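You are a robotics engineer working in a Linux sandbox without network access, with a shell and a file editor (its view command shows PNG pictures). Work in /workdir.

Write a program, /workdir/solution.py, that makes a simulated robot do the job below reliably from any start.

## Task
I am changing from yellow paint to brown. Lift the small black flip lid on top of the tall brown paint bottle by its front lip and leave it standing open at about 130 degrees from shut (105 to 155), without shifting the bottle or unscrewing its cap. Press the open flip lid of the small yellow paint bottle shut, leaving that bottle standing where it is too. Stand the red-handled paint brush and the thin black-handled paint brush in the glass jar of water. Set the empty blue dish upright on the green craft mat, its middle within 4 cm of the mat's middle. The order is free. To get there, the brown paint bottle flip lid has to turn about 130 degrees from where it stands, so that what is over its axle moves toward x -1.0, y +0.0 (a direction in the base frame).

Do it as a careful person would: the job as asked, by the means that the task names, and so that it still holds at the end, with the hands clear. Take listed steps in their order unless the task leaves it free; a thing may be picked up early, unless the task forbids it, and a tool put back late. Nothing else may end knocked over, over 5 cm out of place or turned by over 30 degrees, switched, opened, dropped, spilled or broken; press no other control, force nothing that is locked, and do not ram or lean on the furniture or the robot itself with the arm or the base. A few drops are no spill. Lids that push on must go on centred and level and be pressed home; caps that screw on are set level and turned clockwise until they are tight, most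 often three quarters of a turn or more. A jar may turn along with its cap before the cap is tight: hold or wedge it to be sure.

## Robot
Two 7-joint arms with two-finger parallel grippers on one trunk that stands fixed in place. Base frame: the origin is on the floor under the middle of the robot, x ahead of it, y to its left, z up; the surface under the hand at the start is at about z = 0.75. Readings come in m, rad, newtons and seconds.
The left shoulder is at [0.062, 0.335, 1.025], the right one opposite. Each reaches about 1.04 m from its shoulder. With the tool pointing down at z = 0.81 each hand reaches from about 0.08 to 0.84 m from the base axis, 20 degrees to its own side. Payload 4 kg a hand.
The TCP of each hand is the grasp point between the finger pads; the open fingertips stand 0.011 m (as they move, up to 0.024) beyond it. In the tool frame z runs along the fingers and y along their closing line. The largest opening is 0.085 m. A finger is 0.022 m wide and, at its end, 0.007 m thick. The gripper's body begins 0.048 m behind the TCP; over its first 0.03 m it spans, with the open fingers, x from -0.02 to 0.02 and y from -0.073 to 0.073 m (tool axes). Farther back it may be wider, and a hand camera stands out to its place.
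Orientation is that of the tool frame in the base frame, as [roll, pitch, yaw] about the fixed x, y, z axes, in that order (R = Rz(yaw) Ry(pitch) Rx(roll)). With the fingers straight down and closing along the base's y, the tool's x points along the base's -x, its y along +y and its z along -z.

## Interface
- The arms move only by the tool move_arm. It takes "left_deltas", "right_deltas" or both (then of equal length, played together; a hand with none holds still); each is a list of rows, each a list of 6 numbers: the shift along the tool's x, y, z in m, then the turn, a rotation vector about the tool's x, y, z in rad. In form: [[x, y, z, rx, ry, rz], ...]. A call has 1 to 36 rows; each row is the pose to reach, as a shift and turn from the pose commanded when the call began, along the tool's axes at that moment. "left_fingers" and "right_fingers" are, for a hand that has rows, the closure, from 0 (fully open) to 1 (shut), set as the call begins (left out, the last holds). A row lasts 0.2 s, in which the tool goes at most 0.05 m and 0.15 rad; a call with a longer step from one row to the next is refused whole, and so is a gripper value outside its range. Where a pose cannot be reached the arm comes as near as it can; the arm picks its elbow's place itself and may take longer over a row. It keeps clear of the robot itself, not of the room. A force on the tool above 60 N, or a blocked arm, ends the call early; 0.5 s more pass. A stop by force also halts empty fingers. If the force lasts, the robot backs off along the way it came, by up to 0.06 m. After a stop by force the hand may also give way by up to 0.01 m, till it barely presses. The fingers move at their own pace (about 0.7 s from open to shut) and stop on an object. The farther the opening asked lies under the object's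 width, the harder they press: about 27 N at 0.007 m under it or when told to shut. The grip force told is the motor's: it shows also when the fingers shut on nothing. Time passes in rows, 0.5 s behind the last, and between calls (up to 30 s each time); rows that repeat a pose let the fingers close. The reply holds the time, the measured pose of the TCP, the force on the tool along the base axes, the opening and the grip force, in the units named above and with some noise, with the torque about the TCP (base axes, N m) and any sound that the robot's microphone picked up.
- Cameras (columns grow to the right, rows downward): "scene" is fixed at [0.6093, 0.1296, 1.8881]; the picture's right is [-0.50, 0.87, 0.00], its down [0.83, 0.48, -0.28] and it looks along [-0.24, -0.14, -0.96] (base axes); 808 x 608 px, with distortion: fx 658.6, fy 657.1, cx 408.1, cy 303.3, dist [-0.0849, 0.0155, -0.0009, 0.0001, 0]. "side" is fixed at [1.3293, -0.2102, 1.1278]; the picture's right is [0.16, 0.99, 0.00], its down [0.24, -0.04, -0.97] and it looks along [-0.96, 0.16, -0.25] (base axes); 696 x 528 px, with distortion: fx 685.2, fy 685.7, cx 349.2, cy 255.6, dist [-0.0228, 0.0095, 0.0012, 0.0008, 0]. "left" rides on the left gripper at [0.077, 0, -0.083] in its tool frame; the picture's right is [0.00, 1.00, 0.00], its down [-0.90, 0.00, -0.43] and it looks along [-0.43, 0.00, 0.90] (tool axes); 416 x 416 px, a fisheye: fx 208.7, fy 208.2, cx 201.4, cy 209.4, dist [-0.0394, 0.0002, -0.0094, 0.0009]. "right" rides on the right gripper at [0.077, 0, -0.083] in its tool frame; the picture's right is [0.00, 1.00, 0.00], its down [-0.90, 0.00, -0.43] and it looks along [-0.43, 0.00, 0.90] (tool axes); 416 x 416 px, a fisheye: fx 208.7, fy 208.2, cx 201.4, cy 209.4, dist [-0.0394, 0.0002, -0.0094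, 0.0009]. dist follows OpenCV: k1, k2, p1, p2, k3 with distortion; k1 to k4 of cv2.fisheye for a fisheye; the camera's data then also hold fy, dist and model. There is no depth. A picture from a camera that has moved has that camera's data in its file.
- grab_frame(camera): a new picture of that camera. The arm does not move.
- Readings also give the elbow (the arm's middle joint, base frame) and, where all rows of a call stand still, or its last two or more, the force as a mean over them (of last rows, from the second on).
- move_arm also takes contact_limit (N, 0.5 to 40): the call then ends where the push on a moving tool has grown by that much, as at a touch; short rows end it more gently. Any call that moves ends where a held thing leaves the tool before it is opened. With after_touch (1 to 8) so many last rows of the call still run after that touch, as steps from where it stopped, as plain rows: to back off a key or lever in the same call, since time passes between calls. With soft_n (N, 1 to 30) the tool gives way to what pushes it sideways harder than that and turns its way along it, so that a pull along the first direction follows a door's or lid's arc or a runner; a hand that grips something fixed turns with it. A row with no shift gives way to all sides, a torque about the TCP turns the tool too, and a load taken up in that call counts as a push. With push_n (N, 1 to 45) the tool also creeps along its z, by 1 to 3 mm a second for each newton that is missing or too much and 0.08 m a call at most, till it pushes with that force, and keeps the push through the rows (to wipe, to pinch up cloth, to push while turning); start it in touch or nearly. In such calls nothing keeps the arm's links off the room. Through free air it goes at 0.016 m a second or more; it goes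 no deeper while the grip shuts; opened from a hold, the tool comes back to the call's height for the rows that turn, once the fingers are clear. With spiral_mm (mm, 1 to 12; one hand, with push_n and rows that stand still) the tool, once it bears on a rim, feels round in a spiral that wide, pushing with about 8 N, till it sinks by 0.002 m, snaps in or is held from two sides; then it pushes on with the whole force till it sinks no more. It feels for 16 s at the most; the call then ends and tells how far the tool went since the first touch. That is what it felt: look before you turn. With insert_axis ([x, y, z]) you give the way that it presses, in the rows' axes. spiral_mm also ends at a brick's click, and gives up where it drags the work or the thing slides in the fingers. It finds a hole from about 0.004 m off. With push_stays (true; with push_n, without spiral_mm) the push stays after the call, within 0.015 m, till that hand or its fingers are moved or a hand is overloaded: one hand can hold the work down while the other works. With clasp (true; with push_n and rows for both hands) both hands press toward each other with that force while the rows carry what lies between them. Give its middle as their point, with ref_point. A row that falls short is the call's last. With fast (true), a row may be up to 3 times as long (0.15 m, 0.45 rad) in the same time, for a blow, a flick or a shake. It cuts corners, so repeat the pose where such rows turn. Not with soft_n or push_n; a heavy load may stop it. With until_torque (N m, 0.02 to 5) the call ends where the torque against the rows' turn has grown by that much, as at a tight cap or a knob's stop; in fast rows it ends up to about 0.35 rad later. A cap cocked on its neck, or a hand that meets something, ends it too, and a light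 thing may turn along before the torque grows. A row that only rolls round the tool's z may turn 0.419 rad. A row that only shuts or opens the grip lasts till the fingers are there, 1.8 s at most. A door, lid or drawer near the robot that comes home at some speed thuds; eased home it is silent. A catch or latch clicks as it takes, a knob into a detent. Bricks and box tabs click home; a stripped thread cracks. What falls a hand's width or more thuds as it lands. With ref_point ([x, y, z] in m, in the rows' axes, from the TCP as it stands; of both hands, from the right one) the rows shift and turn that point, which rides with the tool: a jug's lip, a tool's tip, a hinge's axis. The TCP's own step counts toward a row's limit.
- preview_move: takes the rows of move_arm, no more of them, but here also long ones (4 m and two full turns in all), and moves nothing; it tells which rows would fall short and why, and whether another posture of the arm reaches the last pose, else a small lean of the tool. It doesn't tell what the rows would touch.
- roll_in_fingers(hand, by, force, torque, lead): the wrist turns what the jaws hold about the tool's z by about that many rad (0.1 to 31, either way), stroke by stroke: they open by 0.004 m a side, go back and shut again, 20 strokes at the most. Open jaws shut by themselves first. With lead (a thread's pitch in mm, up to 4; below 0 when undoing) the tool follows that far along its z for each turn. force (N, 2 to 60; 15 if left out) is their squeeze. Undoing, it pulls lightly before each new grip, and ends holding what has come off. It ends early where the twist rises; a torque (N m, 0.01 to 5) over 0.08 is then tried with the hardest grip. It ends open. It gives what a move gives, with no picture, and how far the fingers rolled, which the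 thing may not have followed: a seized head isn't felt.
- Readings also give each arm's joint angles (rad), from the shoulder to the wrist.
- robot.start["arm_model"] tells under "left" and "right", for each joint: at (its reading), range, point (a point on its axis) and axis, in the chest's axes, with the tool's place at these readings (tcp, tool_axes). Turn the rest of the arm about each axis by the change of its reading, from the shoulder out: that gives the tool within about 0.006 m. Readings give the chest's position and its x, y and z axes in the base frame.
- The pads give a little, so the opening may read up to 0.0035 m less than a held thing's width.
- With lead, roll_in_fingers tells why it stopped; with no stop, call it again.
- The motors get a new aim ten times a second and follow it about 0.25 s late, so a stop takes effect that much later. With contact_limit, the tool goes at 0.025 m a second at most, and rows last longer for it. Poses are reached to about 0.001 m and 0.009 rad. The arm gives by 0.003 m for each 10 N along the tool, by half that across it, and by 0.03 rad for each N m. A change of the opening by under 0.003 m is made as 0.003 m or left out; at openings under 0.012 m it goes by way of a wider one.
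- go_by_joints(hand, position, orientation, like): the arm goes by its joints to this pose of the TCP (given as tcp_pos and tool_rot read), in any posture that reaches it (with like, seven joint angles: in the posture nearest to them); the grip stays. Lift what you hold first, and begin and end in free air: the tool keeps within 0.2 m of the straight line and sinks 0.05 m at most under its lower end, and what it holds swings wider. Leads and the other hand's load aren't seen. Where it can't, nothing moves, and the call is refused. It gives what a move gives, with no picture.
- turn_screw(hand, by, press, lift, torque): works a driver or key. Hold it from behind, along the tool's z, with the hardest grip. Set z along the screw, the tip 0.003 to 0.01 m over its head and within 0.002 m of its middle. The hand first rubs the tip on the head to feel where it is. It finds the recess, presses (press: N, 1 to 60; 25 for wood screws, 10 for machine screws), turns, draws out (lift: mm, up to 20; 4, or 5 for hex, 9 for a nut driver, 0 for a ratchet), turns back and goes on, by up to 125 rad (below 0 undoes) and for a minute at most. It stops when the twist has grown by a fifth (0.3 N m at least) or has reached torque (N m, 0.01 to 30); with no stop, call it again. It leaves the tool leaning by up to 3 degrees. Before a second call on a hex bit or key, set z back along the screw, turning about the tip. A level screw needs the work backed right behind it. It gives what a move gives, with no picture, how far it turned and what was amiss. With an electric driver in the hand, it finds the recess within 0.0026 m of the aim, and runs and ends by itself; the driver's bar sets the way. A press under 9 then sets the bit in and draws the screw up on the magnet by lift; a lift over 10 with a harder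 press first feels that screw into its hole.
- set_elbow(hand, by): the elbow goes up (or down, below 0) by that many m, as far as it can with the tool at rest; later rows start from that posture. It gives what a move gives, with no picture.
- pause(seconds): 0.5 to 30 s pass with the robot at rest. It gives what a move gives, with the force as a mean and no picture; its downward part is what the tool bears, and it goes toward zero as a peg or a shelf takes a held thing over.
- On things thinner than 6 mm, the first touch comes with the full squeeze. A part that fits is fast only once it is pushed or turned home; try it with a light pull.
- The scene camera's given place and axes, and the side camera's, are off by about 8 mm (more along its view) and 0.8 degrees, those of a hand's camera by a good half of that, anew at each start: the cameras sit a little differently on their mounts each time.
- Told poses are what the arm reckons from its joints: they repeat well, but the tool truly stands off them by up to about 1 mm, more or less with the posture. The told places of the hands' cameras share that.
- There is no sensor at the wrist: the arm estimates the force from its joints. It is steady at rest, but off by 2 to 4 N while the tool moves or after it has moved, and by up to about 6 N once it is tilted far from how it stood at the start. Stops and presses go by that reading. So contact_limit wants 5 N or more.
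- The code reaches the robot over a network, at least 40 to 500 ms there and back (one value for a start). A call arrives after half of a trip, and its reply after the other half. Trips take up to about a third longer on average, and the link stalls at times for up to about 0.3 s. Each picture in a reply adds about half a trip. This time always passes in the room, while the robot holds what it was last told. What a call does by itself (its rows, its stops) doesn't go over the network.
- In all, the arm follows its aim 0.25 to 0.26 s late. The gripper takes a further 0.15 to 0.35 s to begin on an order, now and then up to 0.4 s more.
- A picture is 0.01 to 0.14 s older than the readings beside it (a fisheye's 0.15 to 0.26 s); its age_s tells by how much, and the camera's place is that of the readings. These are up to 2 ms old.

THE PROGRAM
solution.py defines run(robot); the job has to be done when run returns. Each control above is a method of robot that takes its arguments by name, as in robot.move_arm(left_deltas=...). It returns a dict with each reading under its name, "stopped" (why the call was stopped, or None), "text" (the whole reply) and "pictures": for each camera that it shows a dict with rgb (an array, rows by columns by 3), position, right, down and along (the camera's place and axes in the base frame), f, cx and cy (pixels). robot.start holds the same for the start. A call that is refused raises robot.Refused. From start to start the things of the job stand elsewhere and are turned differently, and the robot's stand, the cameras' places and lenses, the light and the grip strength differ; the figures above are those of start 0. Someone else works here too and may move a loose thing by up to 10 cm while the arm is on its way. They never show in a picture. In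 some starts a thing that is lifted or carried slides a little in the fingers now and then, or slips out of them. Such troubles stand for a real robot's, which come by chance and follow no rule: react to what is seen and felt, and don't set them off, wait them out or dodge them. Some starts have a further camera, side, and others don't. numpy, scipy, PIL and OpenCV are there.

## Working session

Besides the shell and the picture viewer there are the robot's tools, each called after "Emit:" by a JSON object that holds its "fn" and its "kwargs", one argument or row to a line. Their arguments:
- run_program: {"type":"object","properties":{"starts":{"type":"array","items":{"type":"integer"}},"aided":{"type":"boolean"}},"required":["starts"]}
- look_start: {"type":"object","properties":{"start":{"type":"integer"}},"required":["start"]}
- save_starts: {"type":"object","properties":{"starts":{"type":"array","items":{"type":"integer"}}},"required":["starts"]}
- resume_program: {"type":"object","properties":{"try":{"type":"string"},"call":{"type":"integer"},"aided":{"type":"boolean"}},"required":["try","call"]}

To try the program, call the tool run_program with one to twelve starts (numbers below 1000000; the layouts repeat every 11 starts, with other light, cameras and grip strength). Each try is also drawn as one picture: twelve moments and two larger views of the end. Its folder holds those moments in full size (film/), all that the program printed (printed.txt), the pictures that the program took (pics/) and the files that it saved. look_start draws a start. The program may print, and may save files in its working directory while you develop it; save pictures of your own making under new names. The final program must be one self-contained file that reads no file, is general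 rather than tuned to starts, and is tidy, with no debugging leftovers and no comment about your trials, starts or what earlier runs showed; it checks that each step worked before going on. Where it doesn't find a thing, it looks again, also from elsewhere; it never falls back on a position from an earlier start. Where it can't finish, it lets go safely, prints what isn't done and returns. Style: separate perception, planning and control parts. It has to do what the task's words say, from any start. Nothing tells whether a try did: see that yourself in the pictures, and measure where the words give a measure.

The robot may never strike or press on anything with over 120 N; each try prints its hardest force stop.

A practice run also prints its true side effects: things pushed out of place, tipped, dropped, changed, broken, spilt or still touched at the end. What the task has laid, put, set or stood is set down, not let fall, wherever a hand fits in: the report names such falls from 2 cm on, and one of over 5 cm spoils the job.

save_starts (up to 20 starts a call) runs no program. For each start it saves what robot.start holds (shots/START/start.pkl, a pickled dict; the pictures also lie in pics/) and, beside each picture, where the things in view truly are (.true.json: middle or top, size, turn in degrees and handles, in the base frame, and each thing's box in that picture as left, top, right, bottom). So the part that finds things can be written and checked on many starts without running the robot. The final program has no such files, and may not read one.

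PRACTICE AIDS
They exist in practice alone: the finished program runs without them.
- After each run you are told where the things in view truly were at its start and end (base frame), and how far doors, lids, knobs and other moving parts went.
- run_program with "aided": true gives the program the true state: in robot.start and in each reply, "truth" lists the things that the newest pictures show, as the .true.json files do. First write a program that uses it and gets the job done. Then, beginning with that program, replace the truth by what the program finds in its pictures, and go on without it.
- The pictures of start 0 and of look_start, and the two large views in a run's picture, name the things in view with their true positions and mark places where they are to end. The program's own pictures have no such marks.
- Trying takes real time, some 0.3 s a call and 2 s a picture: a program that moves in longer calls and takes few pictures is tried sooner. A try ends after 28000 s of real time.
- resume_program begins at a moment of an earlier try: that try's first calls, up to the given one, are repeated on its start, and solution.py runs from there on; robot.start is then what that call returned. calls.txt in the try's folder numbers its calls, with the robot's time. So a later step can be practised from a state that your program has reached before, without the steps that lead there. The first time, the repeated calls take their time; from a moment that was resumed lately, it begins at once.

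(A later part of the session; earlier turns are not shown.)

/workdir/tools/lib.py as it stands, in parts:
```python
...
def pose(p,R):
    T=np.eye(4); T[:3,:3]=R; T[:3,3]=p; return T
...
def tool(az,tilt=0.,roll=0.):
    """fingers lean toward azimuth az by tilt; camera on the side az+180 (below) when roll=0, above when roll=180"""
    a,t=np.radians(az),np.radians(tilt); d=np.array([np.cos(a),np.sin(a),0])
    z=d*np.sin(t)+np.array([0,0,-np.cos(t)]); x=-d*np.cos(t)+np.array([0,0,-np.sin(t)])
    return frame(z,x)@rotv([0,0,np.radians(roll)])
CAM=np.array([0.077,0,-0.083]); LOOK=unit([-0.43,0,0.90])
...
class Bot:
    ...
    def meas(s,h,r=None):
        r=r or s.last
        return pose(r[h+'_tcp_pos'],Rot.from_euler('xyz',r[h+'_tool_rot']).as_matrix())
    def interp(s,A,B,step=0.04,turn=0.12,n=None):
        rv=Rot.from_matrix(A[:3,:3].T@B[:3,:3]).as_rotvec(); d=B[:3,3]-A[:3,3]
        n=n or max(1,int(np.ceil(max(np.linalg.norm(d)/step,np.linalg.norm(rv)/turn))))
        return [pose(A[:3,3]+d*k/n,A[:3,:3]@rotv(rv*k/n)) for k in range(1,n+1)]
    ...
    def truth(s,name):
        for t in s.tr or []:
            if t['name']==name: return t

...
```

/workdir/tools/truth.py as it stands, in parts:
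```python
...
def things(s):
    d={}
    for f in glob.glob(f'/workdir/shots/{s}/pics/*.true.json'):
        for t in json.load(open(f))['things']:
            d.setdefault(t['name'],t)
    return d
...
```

```bash
cd /workdir; ls; ls tools runs shots view; cat tools/lib.py tools/kin.py tools/cam.py tools/mont.py tools/show.py tools/truth.py
```

```text
pics
runs
shots
solution.py
start0
tools
view
runs:
002_start0
003_start0
004_start0
005_start0
006_start0
007_start0
008_start0
008_start11

shots:
0
1
10
11
12
13
14
15
16
17
18
19
2
3
4
5
6
7
8
9

tools:
cam.py
kin.py
lib.py
mont.py
show.py
truth.py

view:
m.png
m2.png
scenes0.png
scenes1.png
scenes2.png
import numpy as np, cv2, json, pickle
from scipy.spatial.transform import Rotation as Rot
def unit(v):
    v=np.asarray(v,float); return v/np.linalg.norm(v)
def pose(p,R):
    T=np.eye(4); T[:3,:3]=R; T[:3,3]=p; return T
def frame(z,x):
    z=unit(z); x=np.asarray(x,float); x=unit(x-z*(x@z)); return np.column_stack([x,np.cross(z,x),z])
def rotv(v): return Rot.from_rotvec(v).as_matrix()
def tool(az,tilt=0.,roll=0.):
    """fingers lean toward azimuth az by tilt; camera on the side az+180 (below) when roll=0, above when roll=180"""
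    a,t=np.radians(az),np.radians(tilt); d=np.array([np.cos(a),np.sin(a),0])
    z=d*np.sin(t)+np.array([0,0,-np.cos(t)]); x=-d*np.cos(t)+np.array([0,0,-np.sin(t)])
    return frame(z,x)@rotv([0,0,np.radians(roll)])
CAM=np.array([0.077,0,-0.083]); LOOK=unit([-0.43,0,0.90])
def look_pose(target,dist,R):
    return pose(np.asarray(target)-R@(LOOK*dist+CAM),R)
class Bot:
    def __init__(s,robot):
        s.r=robot; s.last=robot.start; s.cmd={h:s.meas(h) for h in('left','right')}; s.tr=robot.start.get('truth')
    def meas(s,h,r=None):
        r=r or s.last
        return pose(r[h+'_tcp_pos'],Rot.from_euler('xyz',r[h+'_tool_rot']).as_matrix())
    def interp(s,A,B,step=0.04,turn=0.12,n=None):
        rv=Rot.from_matrix(A[:3,:3].T@B[:3,:3]).as_rotvec(); d=B[:3,3]-A[:3,3]
        n=n or max(1,int(np.ceil(max(np.linalg.norm(d)/step,np.linalg.norm(rv)/turn))))
        return [pose(A[:3,3]+d*k/n,A[:3,:3]@rotv(rv*k/n)) for k in range(1,n+1)]
    def play(s,h,path,grip=None,**kw):
        while path:
            part,path=path[:36],path[36:]
            inv=np.linalg.inv(s.meas(h)); rows=[]
            for T in part:
                D=inv@T; rows.append([*map(float,D[:3,3]),*map(float,Rot.from_matrix(D[:3,:3]).as_rotvec())])
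            a={h+'_deltas':rows}
            if grip is not None: a[h+'_fingers']=float(grip)
            s.last=s.r.move_arm(**a,**kw)
            s.cmd[h]=part[-1]; M=s.meas(h)
            err=M[:3,3]-part[-1][:3,3]; ang=np.linalg.norm(Rot.from_matrix(M[:3,:3].T@part[-1][:3,:3]).as_rotvec())
            txt=[l for l in s.last['text'].split('\n') if not l.startswith(('left_','right_','time','chest')) and 'joints allow' not in l]
            print(h,'t%.1f'%s.last['time'],M[:3,3].round(4),'err',(err*1000).round(1),'%.3f'%ang,'F',s.last[h+'_force'],'w',s.last[h+'_grip_width'],s.last[h+'_grip_force'],[t[:60] for t in txt] or "")
            if s.last['stopped'] or np.linalg.norm(err)>0.01 or ang>0.05:
                s.cmd[h]=M
                if s.last['stopped']: break
        return s.last
    def go(s,h,*Ts,step=0.04,turn=0.12,grip=None,**kw):
        path=[]; A=s.meas(h)
        for T in Ts: path+=s.interp(A,T,step,turn); A=T
        return s.play(h,path,grip,**kw)
    def snap(s,cam,name):
        r=s.r.grab_frame(camera=cam); s.tr=r.get('truth')
        p=r['pictures'][cam]
        d=dict(p); d['truth']=r.get('truth'); d['read']={k:v for k,v in s.last.items() if k not in('pictures','truth','arm_model')}
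        pickle.dump(d,open(f'{name}.pkl','wb'))
        return p
    def truth(s,name):
        for t in s.tr or []:
            if t['name']==name: return t

    def jump(s,h,T,like):
        s.last=s.r.go_by_joints(hand=h,position=[float(v) for v in T[:3,3]],orientation=[float(v) for v in Rot.from_matrix(T[:3,:3]).as_euler('xyz')],like=[float(v) for v in like])
        print('jump',h,'t%.1f'%s.last['time'],s.last[h+'_tcp_pos'],s.last[h+'_joint angles'],s.last['stopped'])
    def state(s,cam,*names):
        s.tr=s.r.grab_frame(camera=cam).get('truth')
        print('   TRUE',[(n[:12],{k:v for k,v in (s.truth(n) or {}).items() if k in('centre','now','tilt','yaw')}) for n in names])
def skew(v): return np.array([[0,-v[2],v[1]],[v[2],0,-v[0]],[-v[1],v[0],0.]])
def rotlog(R): return cv2.Rodrigues(R)[0].ravel()
class Kin:
    def __init__(s,start,h):
        m=start['arm_model'][h]; C=np.array(start['chest axes'],float).T; c=np.array(start['chest position'])
        s.at=np.array(m['at']); s.lo,s.hi=np.array(m['range']).T
        s.pt=np.array(m['point'])@C.T+c; s.ax=np.array([unit(a) for a in np.array(m['axis'])@C.T])
        R=C@np.array(m['tool_axes']).T; u,_,vt=np.linalg.svd(R)
        s.T0=pose(C@m['tcp']+c,u@vt); s.K=np.array([skew(a) for a in s.ax]); s.K2=s.K@s.K
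    def fk(s,q):
        d=q-s.at; Rs=np.eye(3)+np.sin(d)[:,None,None]*s.K+(1-np.cos(d))[:,None,None]*s.K2
        R=np.eye(3); t=np.zeros(3); P=np.empty((7,3)); A=np.empty((7,3))
        for i in range(7):
            P[i]=R@s.pt[i]+t; A[i]=R@s.ax[i]; R=R@Rs[i]; t=P[i]-R@s.pt[i]
        return pose(R@s.T0[:3,3]+t,R@s.T0[:3,:3]),P,A
    def ik(s,T,q,iters=60,null=0.):
        q=np.array(q,float)
        for it in range(iters):
            F,P,A=s.fk(q); e=np.r_[T[:3,3]-F[:3,3],0.3*rotlog(T[:3,:3]@F[:3,:3].T)]
            n=np.linalg.norm(e)
            if n<2e-4 and (null==0 or it>iters*0.7): return q,True
            J=np.vstack([np.cross(A,F[:3,3]-P).T,0.3*A.T])
            Ji=J.T@np.linalg.inv(J@J.T+1e-4*np.eye(6)); dq=Ji@(e*min(1,0.1/max(n,1e-9)))
            if null and it<iters*0.7:
                g=np.zeros(7); g[:3]=np.cross(A[:3],P[3]-P[:3])[:,2]
                g+=-0.5*np.maximum(0,q-(s.hi-0.35))+0.5*np.maximum(0,(s.lo+0.35)-q)
                dq+=null*(g-Ji@(J@g))
            q=np.clip(q+dq,s.lo+0.02,s.hi-0.02)
        return q,False
    def solutions(s,T,seeds=None):
        out=[]
        az=np.arctan2(*(T[:3,3]-0.31*T[:3,2]-s.pt[1])[1::-1])
        for q3 in(-0.6,0.6):
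          for q5 in (-1.5,0,1.5):
            for q6 in(-1,1):
              for q7 in(-2,0,2):
                q,ok=s.ik(T,[az*s.ax[0][2],0.7,q3,1.4,q5,q6,q7],null=1.0)
                if ok and not any(np.abs(q-o).max()<0.5 for o in out): out.append(q)
        return out
class View:
    def __init__(s,p):
        s.rgb=np.asarray(p['rgb']); s.pos=np.array(p['position'],float)
        R=np.column_stack([p['right'],p['down'],p['along']]); u,_,vt=np.linalg.svd(R); s.R=u@vt
        s.f=np.array([p['f'],p.get('fy',p['f'])]); s.c=np.array([p['cx'],p['cy']]); s.k=np.array(p['dist'],float); s.fish=p['model']=='fisheye'
    def project(s,P):
        X=(np.asarray(P,float)-s.pos)@s.R
        if s.fish:
            r=np.hypot(X[...,0],X[...,1]); t=np.arctan2(r,X[...,2]); t2=t*t; k=s.k
            d=t*(1+t2*(k[0]+t2*(k[1]+t2*(k[2]+t2*k[3]))))
            return X[...,:2]*(d/np.maximum(r,1e-9))[...,None]*s.f+s.c
        x,y=X[...,0]/X[...,2],X[...,1]/X[...,2]; r2=x*x+y*y; k1,k2,p1,p2,k3=s.k; g=1+r2*(k1+r2*(k2+r2*k3))
        return np.stack([x*g+2*p1*x*y+p2*(r2+2*x*x),y*g+p1*(r2+2*y*y)+2*p2*x*y],-1)*s.f+s.c
    def plane(s,o,u,v,nu,nv):
        g=np.asarray(o)+np.arange(nu)[None,:,None]*np.asarray(u)+np.arange(nv)[:,None,None]*np.asarray(v)
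        m=s.project(g).astype(np.float32)
        return cv2.remap(s.rgb,m[...,0],m[...,1],cv2.INTER_CUBIC)
import sys
from PIL import Image, ImageDraw
def mont(files,out,cols=3,scale=1.0,crop=None):
    ims=[]
    for f in files:
        im=Image.open(f).convert('RGB') if isinstance(f,str) else Image.fromarray(f)
        if crop: im=im.crop(crop)
        im=im.resize((int(im.width*scale),int(im.height*scale)),Image.LANCZOS)
        if isinstance(f,str): ImageDraw.Draw(im).text((2,2),f[-28:],fill=(255,255,0))
        ims.append(im)
    W=max(i.width for i in ims);H=max(i.height for i in ims)
    rows=(len(ims)+cols-1)//cols
    m=Image.new('RGB',(W*cols,H*rows))
    for j,im in enumerate(ims): m.paste(im,((j%cols)*W,(j//cols)*H))
    m.save(out)
if __name__=='__main__':
    out,cols,scale=sys.argv[1],int(sys.argv[2]),float(sys.argv[3])
    fs=sys.argv[4:]; crop=None
    if fs[0].startswith('c='): crop=tuple(map(int,fs[0][2:].split(','))); fs=fs[1:]
    mont(fs,out,cols,scale,crop)
import sys,pickle,glob,numpy as np
sys.path.insert(0,'/workdir/tools')
from mont import mont
run=sorted(glob.glob('/workdir/runs/'+sys.argv[1]+'*'))[-1]; cols=int(sys.argv[2]); scale=float(sys.argv[3]); ns=sys.argv[4:]; crop=None
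if ns[0].startswith('c='): crop=tuple(map(int,ns[0][2:].split(','))); ns=ns[1:]
g=lambda a:((a/255.)**0.7*255).astype('uint8')
mont([g(pickle.load(open(f'{run}/{n}.pkl','rb'))['rgb']) for n in ns],'/workdir/view/m.png',cols,scale,crop)
import json,glob,pickle,sys
def things(s):
    d={}
    for f in glob.glob(f'/workdir/shots/{s}/pics/*.true.json'):
        for t in json.load(open(f))['things']:
            d.setdefault(t['name'],t)
    return d
if __name__=='__main__':
    names=set()
    for s in range(20): names|=set(things(s))
    for n in sorted(names):
        print('==',n)
        for s in range(20):
            t=things(s).get(n)
            if t is None: print(s,None); continue
            if s>11 : continue
            print(s,{k:v for k,v in t.items() if k not in('name','box','moves','shut_open')})
```

View /workdir/start0/pics/000_scene.png

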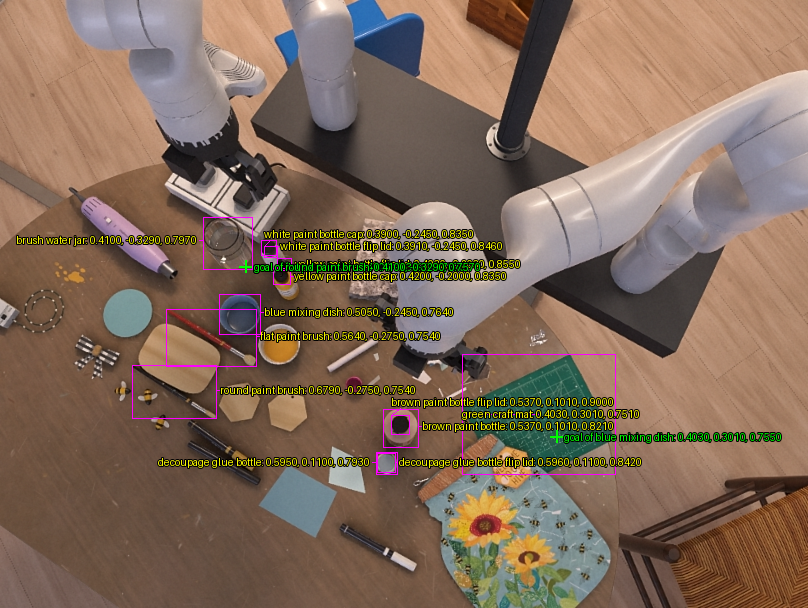

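```bash
cd /workdir; python3 - <<'E'
import sys; sys.path.insert(0,'tools')
from truth import things
t=things(0)
for n,v in t.items(): print(n,{k:x for k,x in v.items() if k not in('name','box')})
for s in range(11):
    t=things(s); print(s,[(n[:8],t[n]['centre'],t[n].get('yaw')) for n in ('brown paint bottle','brush water jar','blue mixing dish','round paint brush','green craft mat') if n in t])
E
ls /tmp/e*.py; cat /tmp/e6.py; ls runs/*
```

```text
brown paint bottle flip lid {'centre': [0.537, 0.101, 0.9], 'handles': [[0.552, 0.101, 0.9]], 'moves': 'turns', 'axis': [0.0, -1.0, 0.0], 'pivot': [0.523, 0.101, 0.896], 'now': -0.0, 'shut_open': [0.0, 165.0]}
flat paint brush {'centre': [0.564, -0.275, 0.754], 'size': [0.018, 0.01, 0.19], 'yaw': -180.0, 'tilt': 90, 'foot_top_z': [0.746, 0.763]}
brush water jar {'centre': [0.41, -0.329, 0.797], 'size': [0.07, 0.069, 0.095], 'yaw': 6.0, 'tilt': 0, 'foot_top_z': [0.75, 0.845]}
round paint brush {'centre': [0.679, -0.275, 0.754], 'size': [0.008, 0.008, 0.18], 'yaw': -179.0, 'tilt': 89, 'foot_top_z': [0.747, 0.76]}
blue mixing dish {'centre': [0.505, -0.245, 0.764], 'size': [0.072, 0.07, 0.029], 'yaw': 90.0, 'tilt': 0, 'foot_top_z': [0.75, 0.779]}
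green craft mat {'centre': [0.403, 0.301, 0.751], 'size': [0.216, 0.166, 0.002], 'yaw': 145.0, 'tilt': 0, 'foot_top_z': [0.75, 0.752]}
yellow paint bottle flip lid {'centre': [0.403, -0.203, 0.855], 'handles': [[0.4, -0.203, 0.867]], 'moves': 'turns', 'axis': [0.17, -0.98, 0.0], 'pivot': [0.408, -0.202, 0.842], 'now': 100.0, 'shut_open': [0.0, 165.0]}
brown paint bottle cap {'centre': [0.537, 0.101, 0.889], 'size': [0.027, 0.026, 0.014], 'yaw': 90.0, 'tilt': 0, 'foot_top_z': [0.882, 0.896]}
brown paint bottle {'centre': [0.537, 0.101, 0.821], 'size': [0.052, 0.052, 0.143], 'yaw': 90.0, 'tilt': 0, 'foot_top_z': [0.75, 0.893]}
decoupage glue bottle flip lid {'centre': [0.596, 0.11, 0.842], 'handles': [[0.61, 0.112, 0.842]], 'moves': 'turns', 'axis': [0.14, -0.99, 0.0], 'pivot': [0.581, 0.108, 0.838], 'now': -0.0, 'shut_open': [0.0, 165.0]}
decoupage glue bottle cap {'centre': [0.595, 0.11, 0.832], 'size': [0.027, 0.026, 0.014], 'yaw': 98.0, 'tilt': 0, 'foot_top_z': [0.825, 0.838]}
white paint bottle flip lid {'centre': [0.391, -0.245, 0.846], 'handles': [[0.403, -0.248, 0.846]], 'moves': 'turns', 'axis': [-0.26, -0.97, 0.0], 'pivot': [0.378, -0.242, 0.842], 'now': -0.0, 'shut_open': [0.0, 165.0]}
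loaded glue stick {'centre': [0.237, 0.011, 0.881], 'moves': 'slides', 'axis': [0.56, -0.57, -0.6], 'now': 0.0, 'shut_open': [0.0, 0.055]}
white paint bottle cap {'centre': [0.39, -0.245, 0.835], 'size': [0.024, 0.023, 0.014], 'yaw': 75.0, 'tilt': 0, 'foot_top_z': [0.828, 0.842]}
yellow paint bottle cap {'centre': [0.42, -0.2, 0.835], 'size': [0.024, 0.023, 0.014], 'yaw': 100.0, 'tilt': 0, 'foot_top_z': [0.828, 0.842]}
decoupage glue bottle {'centre': [0.595, 0.11, 0.793], 'size': [0.034, 0.034, 0.085], 'yaw': 98.0, 'tilt': 0, 'foot_top_z': [0.75, 0.835]}
0 [('brown pa', [0.537, 0.101, 0.821], 90.0), ('brush wa', [0.41, -0.329, 0.797], 6.0), ('blue mix', [0.505, -0.245, 0.764], 90.0), ('round pa', [0.679, -0.275, 0.754], -179.0), ('green cr', [0.403, 0.301, 0.751], 145.0)]
1 [('brown pa', [0.537, 0.051, 0.821], 90.0), ('brush wa', [0.415, -0.373, 0.797], -82.0), ('blue mix', [0.505, -0.295, 0.764], 90.0), ('round pa', [0.679, -0.325, 0.754], -179.0), ('green cr', [0.403, 0.251, 0.751], 145.0)]
2 [('brown pa', [0.587, 0.101, 0.821], 90.0), ('brush wa', [0.461, -0.338, 0.797], 0.0), ('blue mix', [0.555, -0.245, 0.764], 90.0), ('round pa', [0.729, -0.275, 0.754], -179.0), ('green cr', [0.453, 0.301, 0.751], 145.0)]
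3 [('brush wa', [0.546, -0.336, 0.797], -179.0), ('blue mix', [0.605, -0.245, 0.764], 90.0), ('round pa', [0.779, -0.275, 0.754], -179.0), ('green cr', [0.503, 0.301, 0.751], 145.0)]
4 [('brush wa', [0.469, -0.277, 0.797], -174.0), ('blue mix', [0.555, -0.195, 0.764], 90.0), ('round pa', [0.729, -0.225, 0.754], -179.0), ('green cr', [0.453, 0.351, 0.751], 145.0)]
5 [('brush wa', [0.518, -0.336, 0.797], -178.0), ('blue mix', [0.555, -0.245, 0.764], 90.0), ('round pa', [0.729, -0.275, 0.754], -179.0), ('green cr', [0.453, 0.301, 0.751], 145.0)]
6 [('brush wa', [0.525, -0.335, 0.797], 90.0), ('blue mix', [0.605, -0.245, 0.764], 90.0), ('round pa', [0.779, -0.275, 0.754], -179.0), ('green cr', [0.504, 0.3, 0.751], 145.0)]
7 [('brown pa', [0.537, 0.15, 0.821], 90.0), ('brush wa', [0.425, -0.285, 0.797], 90.0), ('blue mix', [0.505, -0.195, 0.764], 90.0), ('round pa', [0.679, -0.225, 0.754], -179.0), ('green cr', [0.404, 0.35, 0.751], 145.0)]
8 [('brush wa', [0.475, -0.385, 0.797], 90.0), ('blue mix', [0.555, -0.295, 0.764], 90.0), ('round pa', [0.729, -0.325, 0.754], -179.0), ('green cr', [0.453, 0.251, 0.751], 145.0)]
9 [('brown pa', [0.587, 0.15, 0.821], 90.0), ('brush wa', [0.475, -0.285, 0.797], 90.0), ('blue mix', [0.555, -0.195, 0.764], 90.0), ('round pa', [0.729, -0.225, 0.754], -179.0), ('green cr', [0.454, 0.35, 0.751], 145.0)]
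10 [('brush wa', [0.425, -0.335, 0.797], 90.0), ('blue mix', [0.505, -0.245, 0.764], 90.0), ('round pa', [0.679, -0.275, 0.754], -179.0), ('green cr', [0.404, 0.3, 0.751], 145.0)]
/tmp/e1.py
/tmp/e2.py
/tmp/e3.py
/tmp/e4.py
/tmp/e5.py
/tmp/e6.py
def run(robot):
    b=Bot(robot); h='right'
    up=np.array([0,0,1.]); name='flat paint brush'
    def at(p,R,loc): return pose(np.asarray(p)-R@np.array(loc),R)
    def pick(p,az,tilt,w):
        R=tool(az,tilt,180); loc=[-0.011 if tilt else 0,0,0.0242]
        b.go(h,at(p+up*0.06,R,loc),at(p+up*0.02,R,loc),grip=1-w/0.085)
        b.go(h,at(p-up*0.003,R,loc),step=0.003,contact_limit=5); T=b.meas(h)
        b.play(h,[T]*6,grip=1); return b.meas(h)
    def raised(T,z): A=T.copy(); A[2,3]+=z; return A
    b.go(h,pose([0.564,-0.32,0.95],tool(90,0,180)))
    for tilt in (0,25):
        b.state(h,name); c=np.array(b.truth(name)['centre'])
        T=pick(np.array([c[0],c[1]-0.045,0.75]),90,tilt,0.014)
        b.go(h,raised(T,0.04),step=0.005);b.state(h,name)
        b.play(h,[b.meas(h)]*25);b.state(h,name)
        for z in (0.08,0.12,0.16,0.2):
            b.go(h,raised(T,z),step=0.01);b.state(h,name)
        b.go(h,raised(T,0.1),step=0.04);b.go(h,raised(T,0.2),step=0.04);b.state(h,name)
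        b.go(h,raised(T,0.03),step=0.02); b.go(h,raised(T,-0.002),step=0.003,contact_limit=5); b.play(h,[b.meas(h)]*4,grip=0.83);b.go(h,raised(T,0.1))
runs/002_start0:
a0.pkl
a1.pkl
a2.pkl
a2s.pkl
b0.pkl
b1.pkl
b2.pkl
b3.pkl
b4.pkl
b5.pkl
b6.pkl
b6s.pkl
calls.txt
film
film.png
pics
printed.txt
solution.py

runs/003_start0:
a0.pkl
a1.pkl
a2.pkl
b0.pkl
calls.txt
film
film.png
pics
printed.txt
s0.pkl
s1.pkl
s2.pkl
s3.pkl
solution.py

runs/004_start0:
calls.txt
film
film.png
l0.pkl
l1.pkl
pics
printed.txt
r0.pkl
r1.pkl
r2.pkl
r3.pkl
r4.pkl
r5.pkl
r6.pkl
solution.py

runs/005_start0:
calls.txt
film
film.png
h0.pkl
h1.pkl
pics
printed.txt
r0.pkl
r1.pkl
r10.pkl
r2.pkl
r3.pkl
r4.pkl
r5.pkl
r6.pkl
r7.pkl
r8.pkl
r9.pkl
solution.py

runs/006_start0:
calls.txt
d0.pkl
d1.pkl
d2.pkl
d3.pkl
d4.pkl
d5.pkl
film
film.png
l0.pkl
l1.pkl
l2.pkl
l3.pkl
l4.pkl
l5.pkl
l6.pkl
l7.pkl
l8.pkl
pics
printed.txt
r1.pkl
r2.pkl
solution.py

runs/007_start0:
calls.txt
film
film.png
flat paint brush0.pkl
flat paint brush1.pkl
flat paint brush2.pkl
flat paint brush3.pkl
flat paint brush4.pkl
flat paint brush5.pkl
flat paint brush6.pkl
flat paint brush7.pkl
flat paint brush8.pkl
flat paint brush9.pkl
pics
printed.txt
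round paint brush0.pkl
round paint brush1.pkl
round paint brush2.pkl
round paint brush3.pkl
round paint brush4.pkl
round paint brush5.pkl
round paint brush6.pkl
round paint brush7.pkl
solution.py
x0.pkl
x1.pkl
x2.pkl
x3.pkl
x4.pkl

runs/008_start0:
calls.txt
film
film.png
pics
printed.txt
solution.py

runs/008_start11:
calls.txt
film
film.png
pics
printed.txt
solution.py
```

View /workdir/view/scenes0.png

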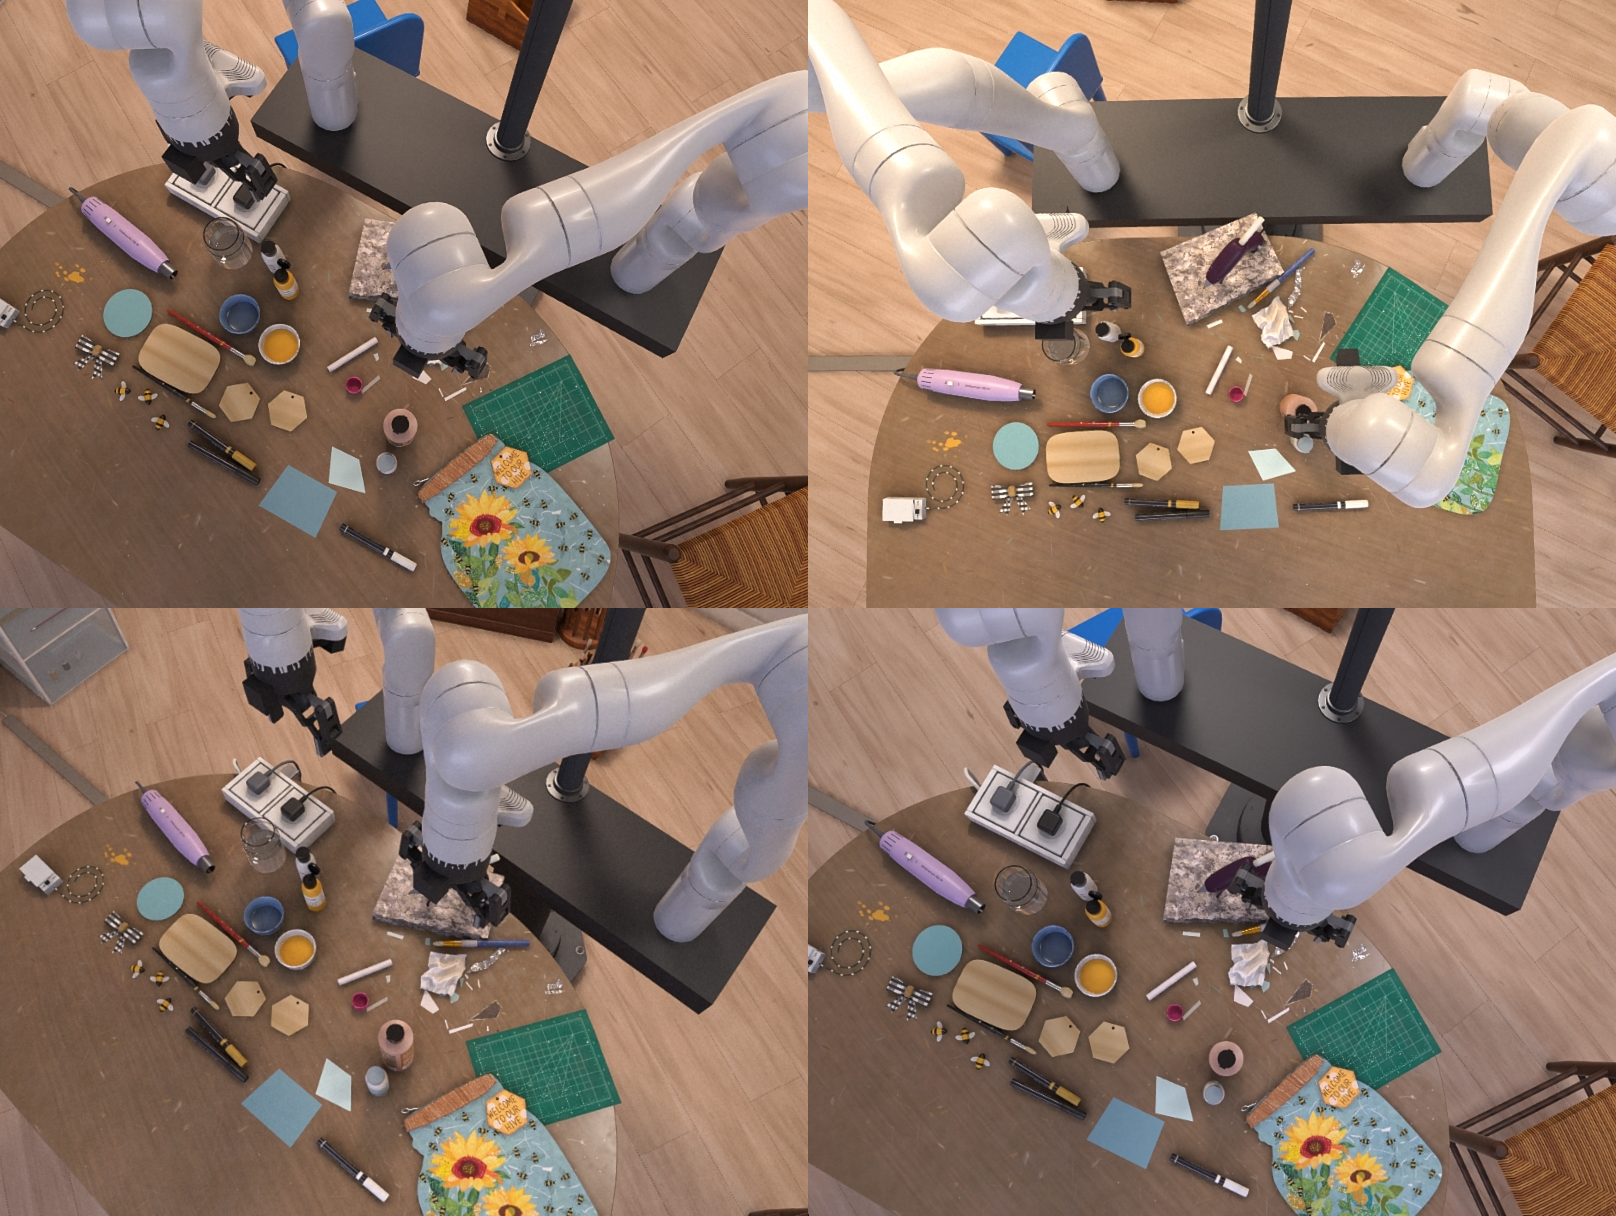

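```bash
cd /workdir; ls runs/007_start0/pics | head; cat runs/007_start0/pics/$(ls runs/007_start0/pics | grep json | head -1); python3 tools/mont.py view/m.png 4 1.0 shots/0/pics/000_left.png shots/0/pics/000_right.png shots/3/pics/000_left.png shots/3/pics/000_right.png shots/8/pics/000_left.png shots/8/pics/000_right.png shots/15/pics/000_left.png shots/15/pics/000_right.png
```

```text
000_left.json
000_left.png
000_right.json
000_right.png
000_scene.json
000_scene.png
000_side.json
000_side.png
007_right.json
007_right.png
{"position": [0.3735, 0.0856, 1.1724], "right": [-0.003, 1.0, -0.0038], "down": [0.9034, 0.0044, 0.4288], "along": [0.4288, -0.0021, -0.9034], "f": 208.7, "cx": 201.4, "cy": 209.4, "fy": 208.2, "dist": [-0.0394, 0.0002, -0.0094, 0.0009], "model": "fisheye", "age_s": 0.18}
```

View /workdir/view/m.png

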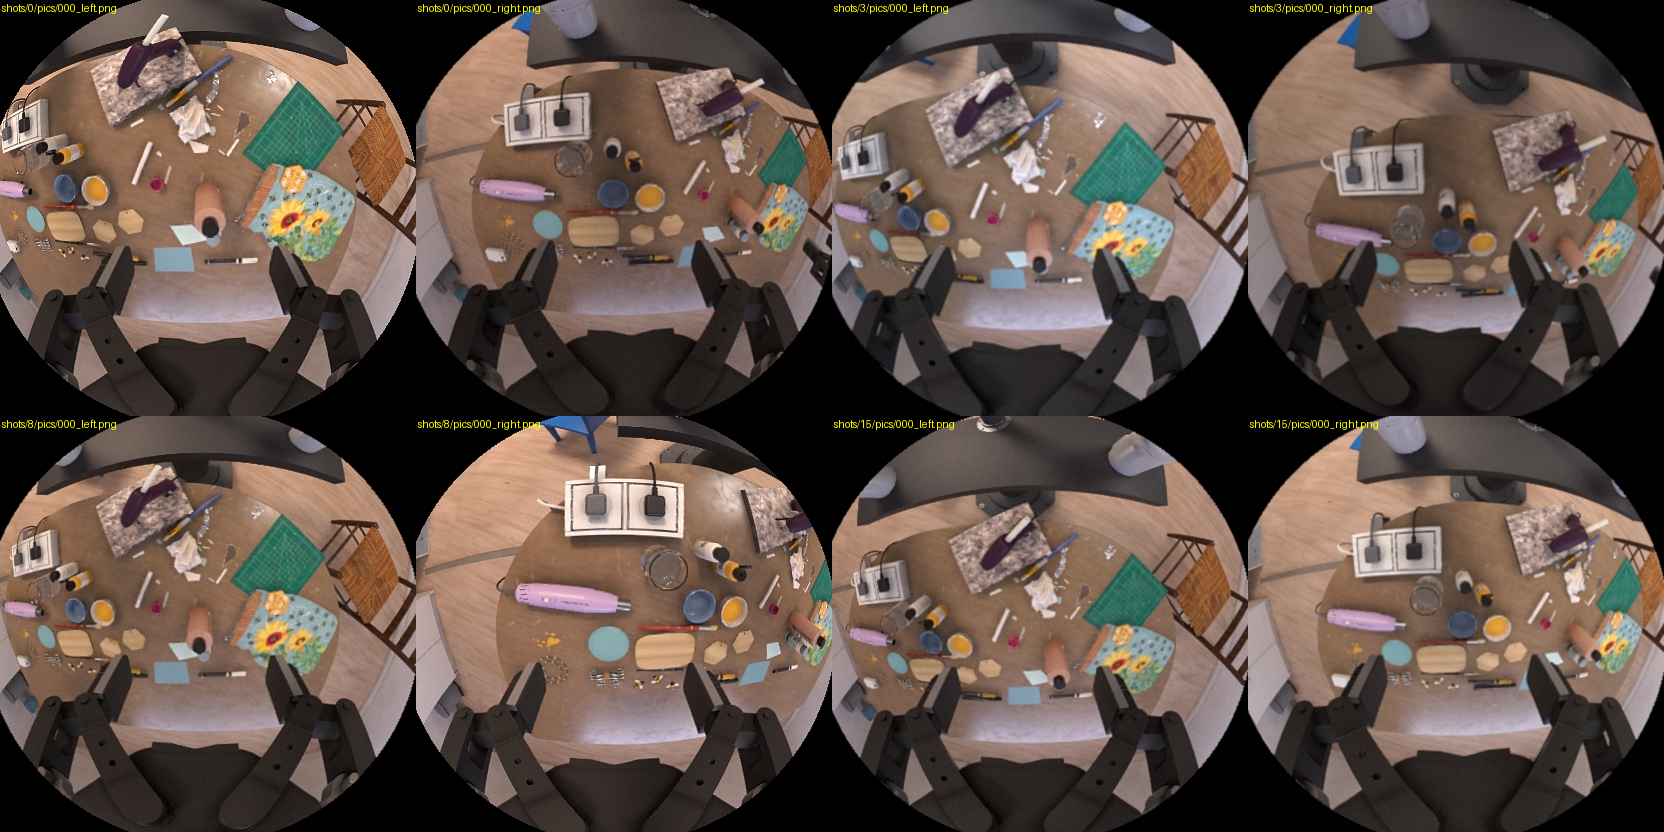

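```bash
cd /workdir; grep -h "commanded" runs/*/printed.txt | head -3; cat > /tmp/e7.py <<'E'
def run(robot):
    import warnings; warnings.simplefilter('ignore')
    b=Bot(robot); truth={}; log=[]
    cmd={h:b.meas(h) for h in('left','right')}
    def rows(h,path):
        inv=np.linalg.inv(cmd[h]); return [[*map(float,(inv@T)[:3,3]),*map(float,Rot.from_matrix((inv@T)[:3,:3]).as_rotvec())] for T in path]
    def go(h,T):
        path=b.interp(cmd[h],T,0.045,0.14)+[T]
        while path:
            part,path=path[:36],path[36:]
            b.last=robot.move_arm(**{h+'_deltas':rows(h,part)}); cmd[h]=part[-1]
        M=b.meas(h); e=(M[:3,3]-T[:3,3])*1000
        log.append(f"{h} {T[:3,3].round(3)} err {e.round(1)} {np.linalg.norm(Rot.from_matrix(M[:3,:3].T@T[:3,:3]).as_rotvec()):.3f} q {b.last[h+'_joint angles']} elbow {b.last[h+'_elbow'][2]} {'OUT' if 'out of reach' in b.last['text'] else ''}")
        if 'out of reach' in b.last['text']: cmd[h]=M; log.append(b.last['text'])
    shots=[]
    def snap(h,tag):
        r=robot.grab_frame(camera=h); p=dict(r['pictures'][h]); p['hand']=h; p['tag']=tag; p['T']=b.meas(h); shots.append(p)
        for t in r['truth']: truth[t['name']]=t
    def cam_at(p,R): return pose(np.asarray(p)-R@CAM,R)
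    S=[(0.33,0.45,0,10),(0.33,0.15,0,10),(0.48,0.28,45,0),(0.50,0.0,90,15),(0.68,0.12,135,0),(0.72,0.34,180,5),(0.55,0.50,225,15),(0.50,0.32,160,-15)]
    park={h:pose([0.25,s*0.55,1.10],tool(s*60)) for h,s in(('left',1),('right',-1))}
    go('right',park['right'])
    for h,s in(('left',1),('right',-1)):
        for x,y,az,t in S:
            go(h,cam_at([x,s*y,1.11],tool(s*az,t))); snap(h,'survey')
        names=['brown paint bottle'] if h=='left' else ['yellow paint bottle cap','brush water jar','blue mixing dish','flat paint brush','round paint brush']
        for n in names:
            c=np.array(truth[n]['centre']); z=1.045
            if 'brush' in n and 'jar' not in n:
                for dx,dy,az in((0,0.05,-90),(-0.06,-0.03,-90)):
                    go(h,cam_at([min(c[0]+dx,0.70),c[1]+dy,z],tool(az))); snap(h,n)
                go(h,pose([min(c[0],0.76),c[1]-0.03,0.90],tool(-90))); go(h,pose([min(c[0],0.76),c[1]-0.03,0.83],tool(-90))); snap(h,n+' low'); go(h,pose([min(c[0],0.70),c[1]-0.03,0.96],tool(-90)))
                continue
            for dx,dy in((0,0),(0.08,-s*0.04),(-0.08,-s*0.04)):
                go(h,cam_at([c[0]+dx,c[1]+dy,z],tool(s*90))); snap(h,n)
        if h=='right':
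            r=robot.preview_move(right_deltas=rows(h,[pose([0.6,-0.3,0.8],tool(-90)),pose([0.95,-0.3,0.8],tool(-90)),pose([0.6,-0.3,0.8],tool(0)),pose([0.6,-0.3,0.9],tool(90))]))
            log.append(repr({k:v for k,v in r.items() if k!='truth'}))
            r=robot.preview_move(right_deltas=rows(h,[pose([0.6,-0.3,0.8],tool(-90))]))
            log.append(repr({k:v for k,v in r.items() if k!='truth'}))
        go(h,park[h])
    pickle.dump(dict(shots=shots,truth=truth),open('data.pkl','wb')); open('log.txt','w').write('\n'.join(log))
E
cat tools/lib.py tools/kin.py /tmp/e7.py > solution.py
```

```text
right t27.4 [ 0.4202 -0.2006  0.8719] err [-0.8 -0.8  7.9] 0.004 F [-0.7, -1.0, 1.4] w 0.0 17.0 stopped in row 7 (right hand): the force on the tool changed by as much as was asked; the commanded pose now lies on the row's line, as far along as the tool got ['heard: click', "stopped in row 7 (right hand): the force on the tool changed by as much as was asked; the commanded pose now lies on the row's line, as far along as the tool got"]
right t29.8 [ 0.4206 -0.2004  0.8719] err [-0.4 -0.6  9.9] 0.004 F [0.4, -0.5, 1.4] w 0.0 17.4 stopped in row 7 (right hand): the force on the tool changed by as much as was asked; the commanded pose now lies on the row's line, as far along as the tool got ["stopped in row 7 (right hand): the force on the tool changed by as much as was asked; the commanded pose now lies on the row's line, as far along as the tool got"]
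right t52.5 [ 0.504  -0.2456  0.775 ] err [-1.  -0.6  5. ] 0.005 F [-0.2, -0.2, 0.1] w 0.0704 25.0 stopped in row 12 (right hand): the force on the tool changed by as much as was asked; the commanded pose now lies on the row's line, as far along as the tool got ["stopped in row 12 (right hand): the force on the tool changed by as much as was asked; the commanded pose now lies on the row's line, as far along as the tool got"]
```

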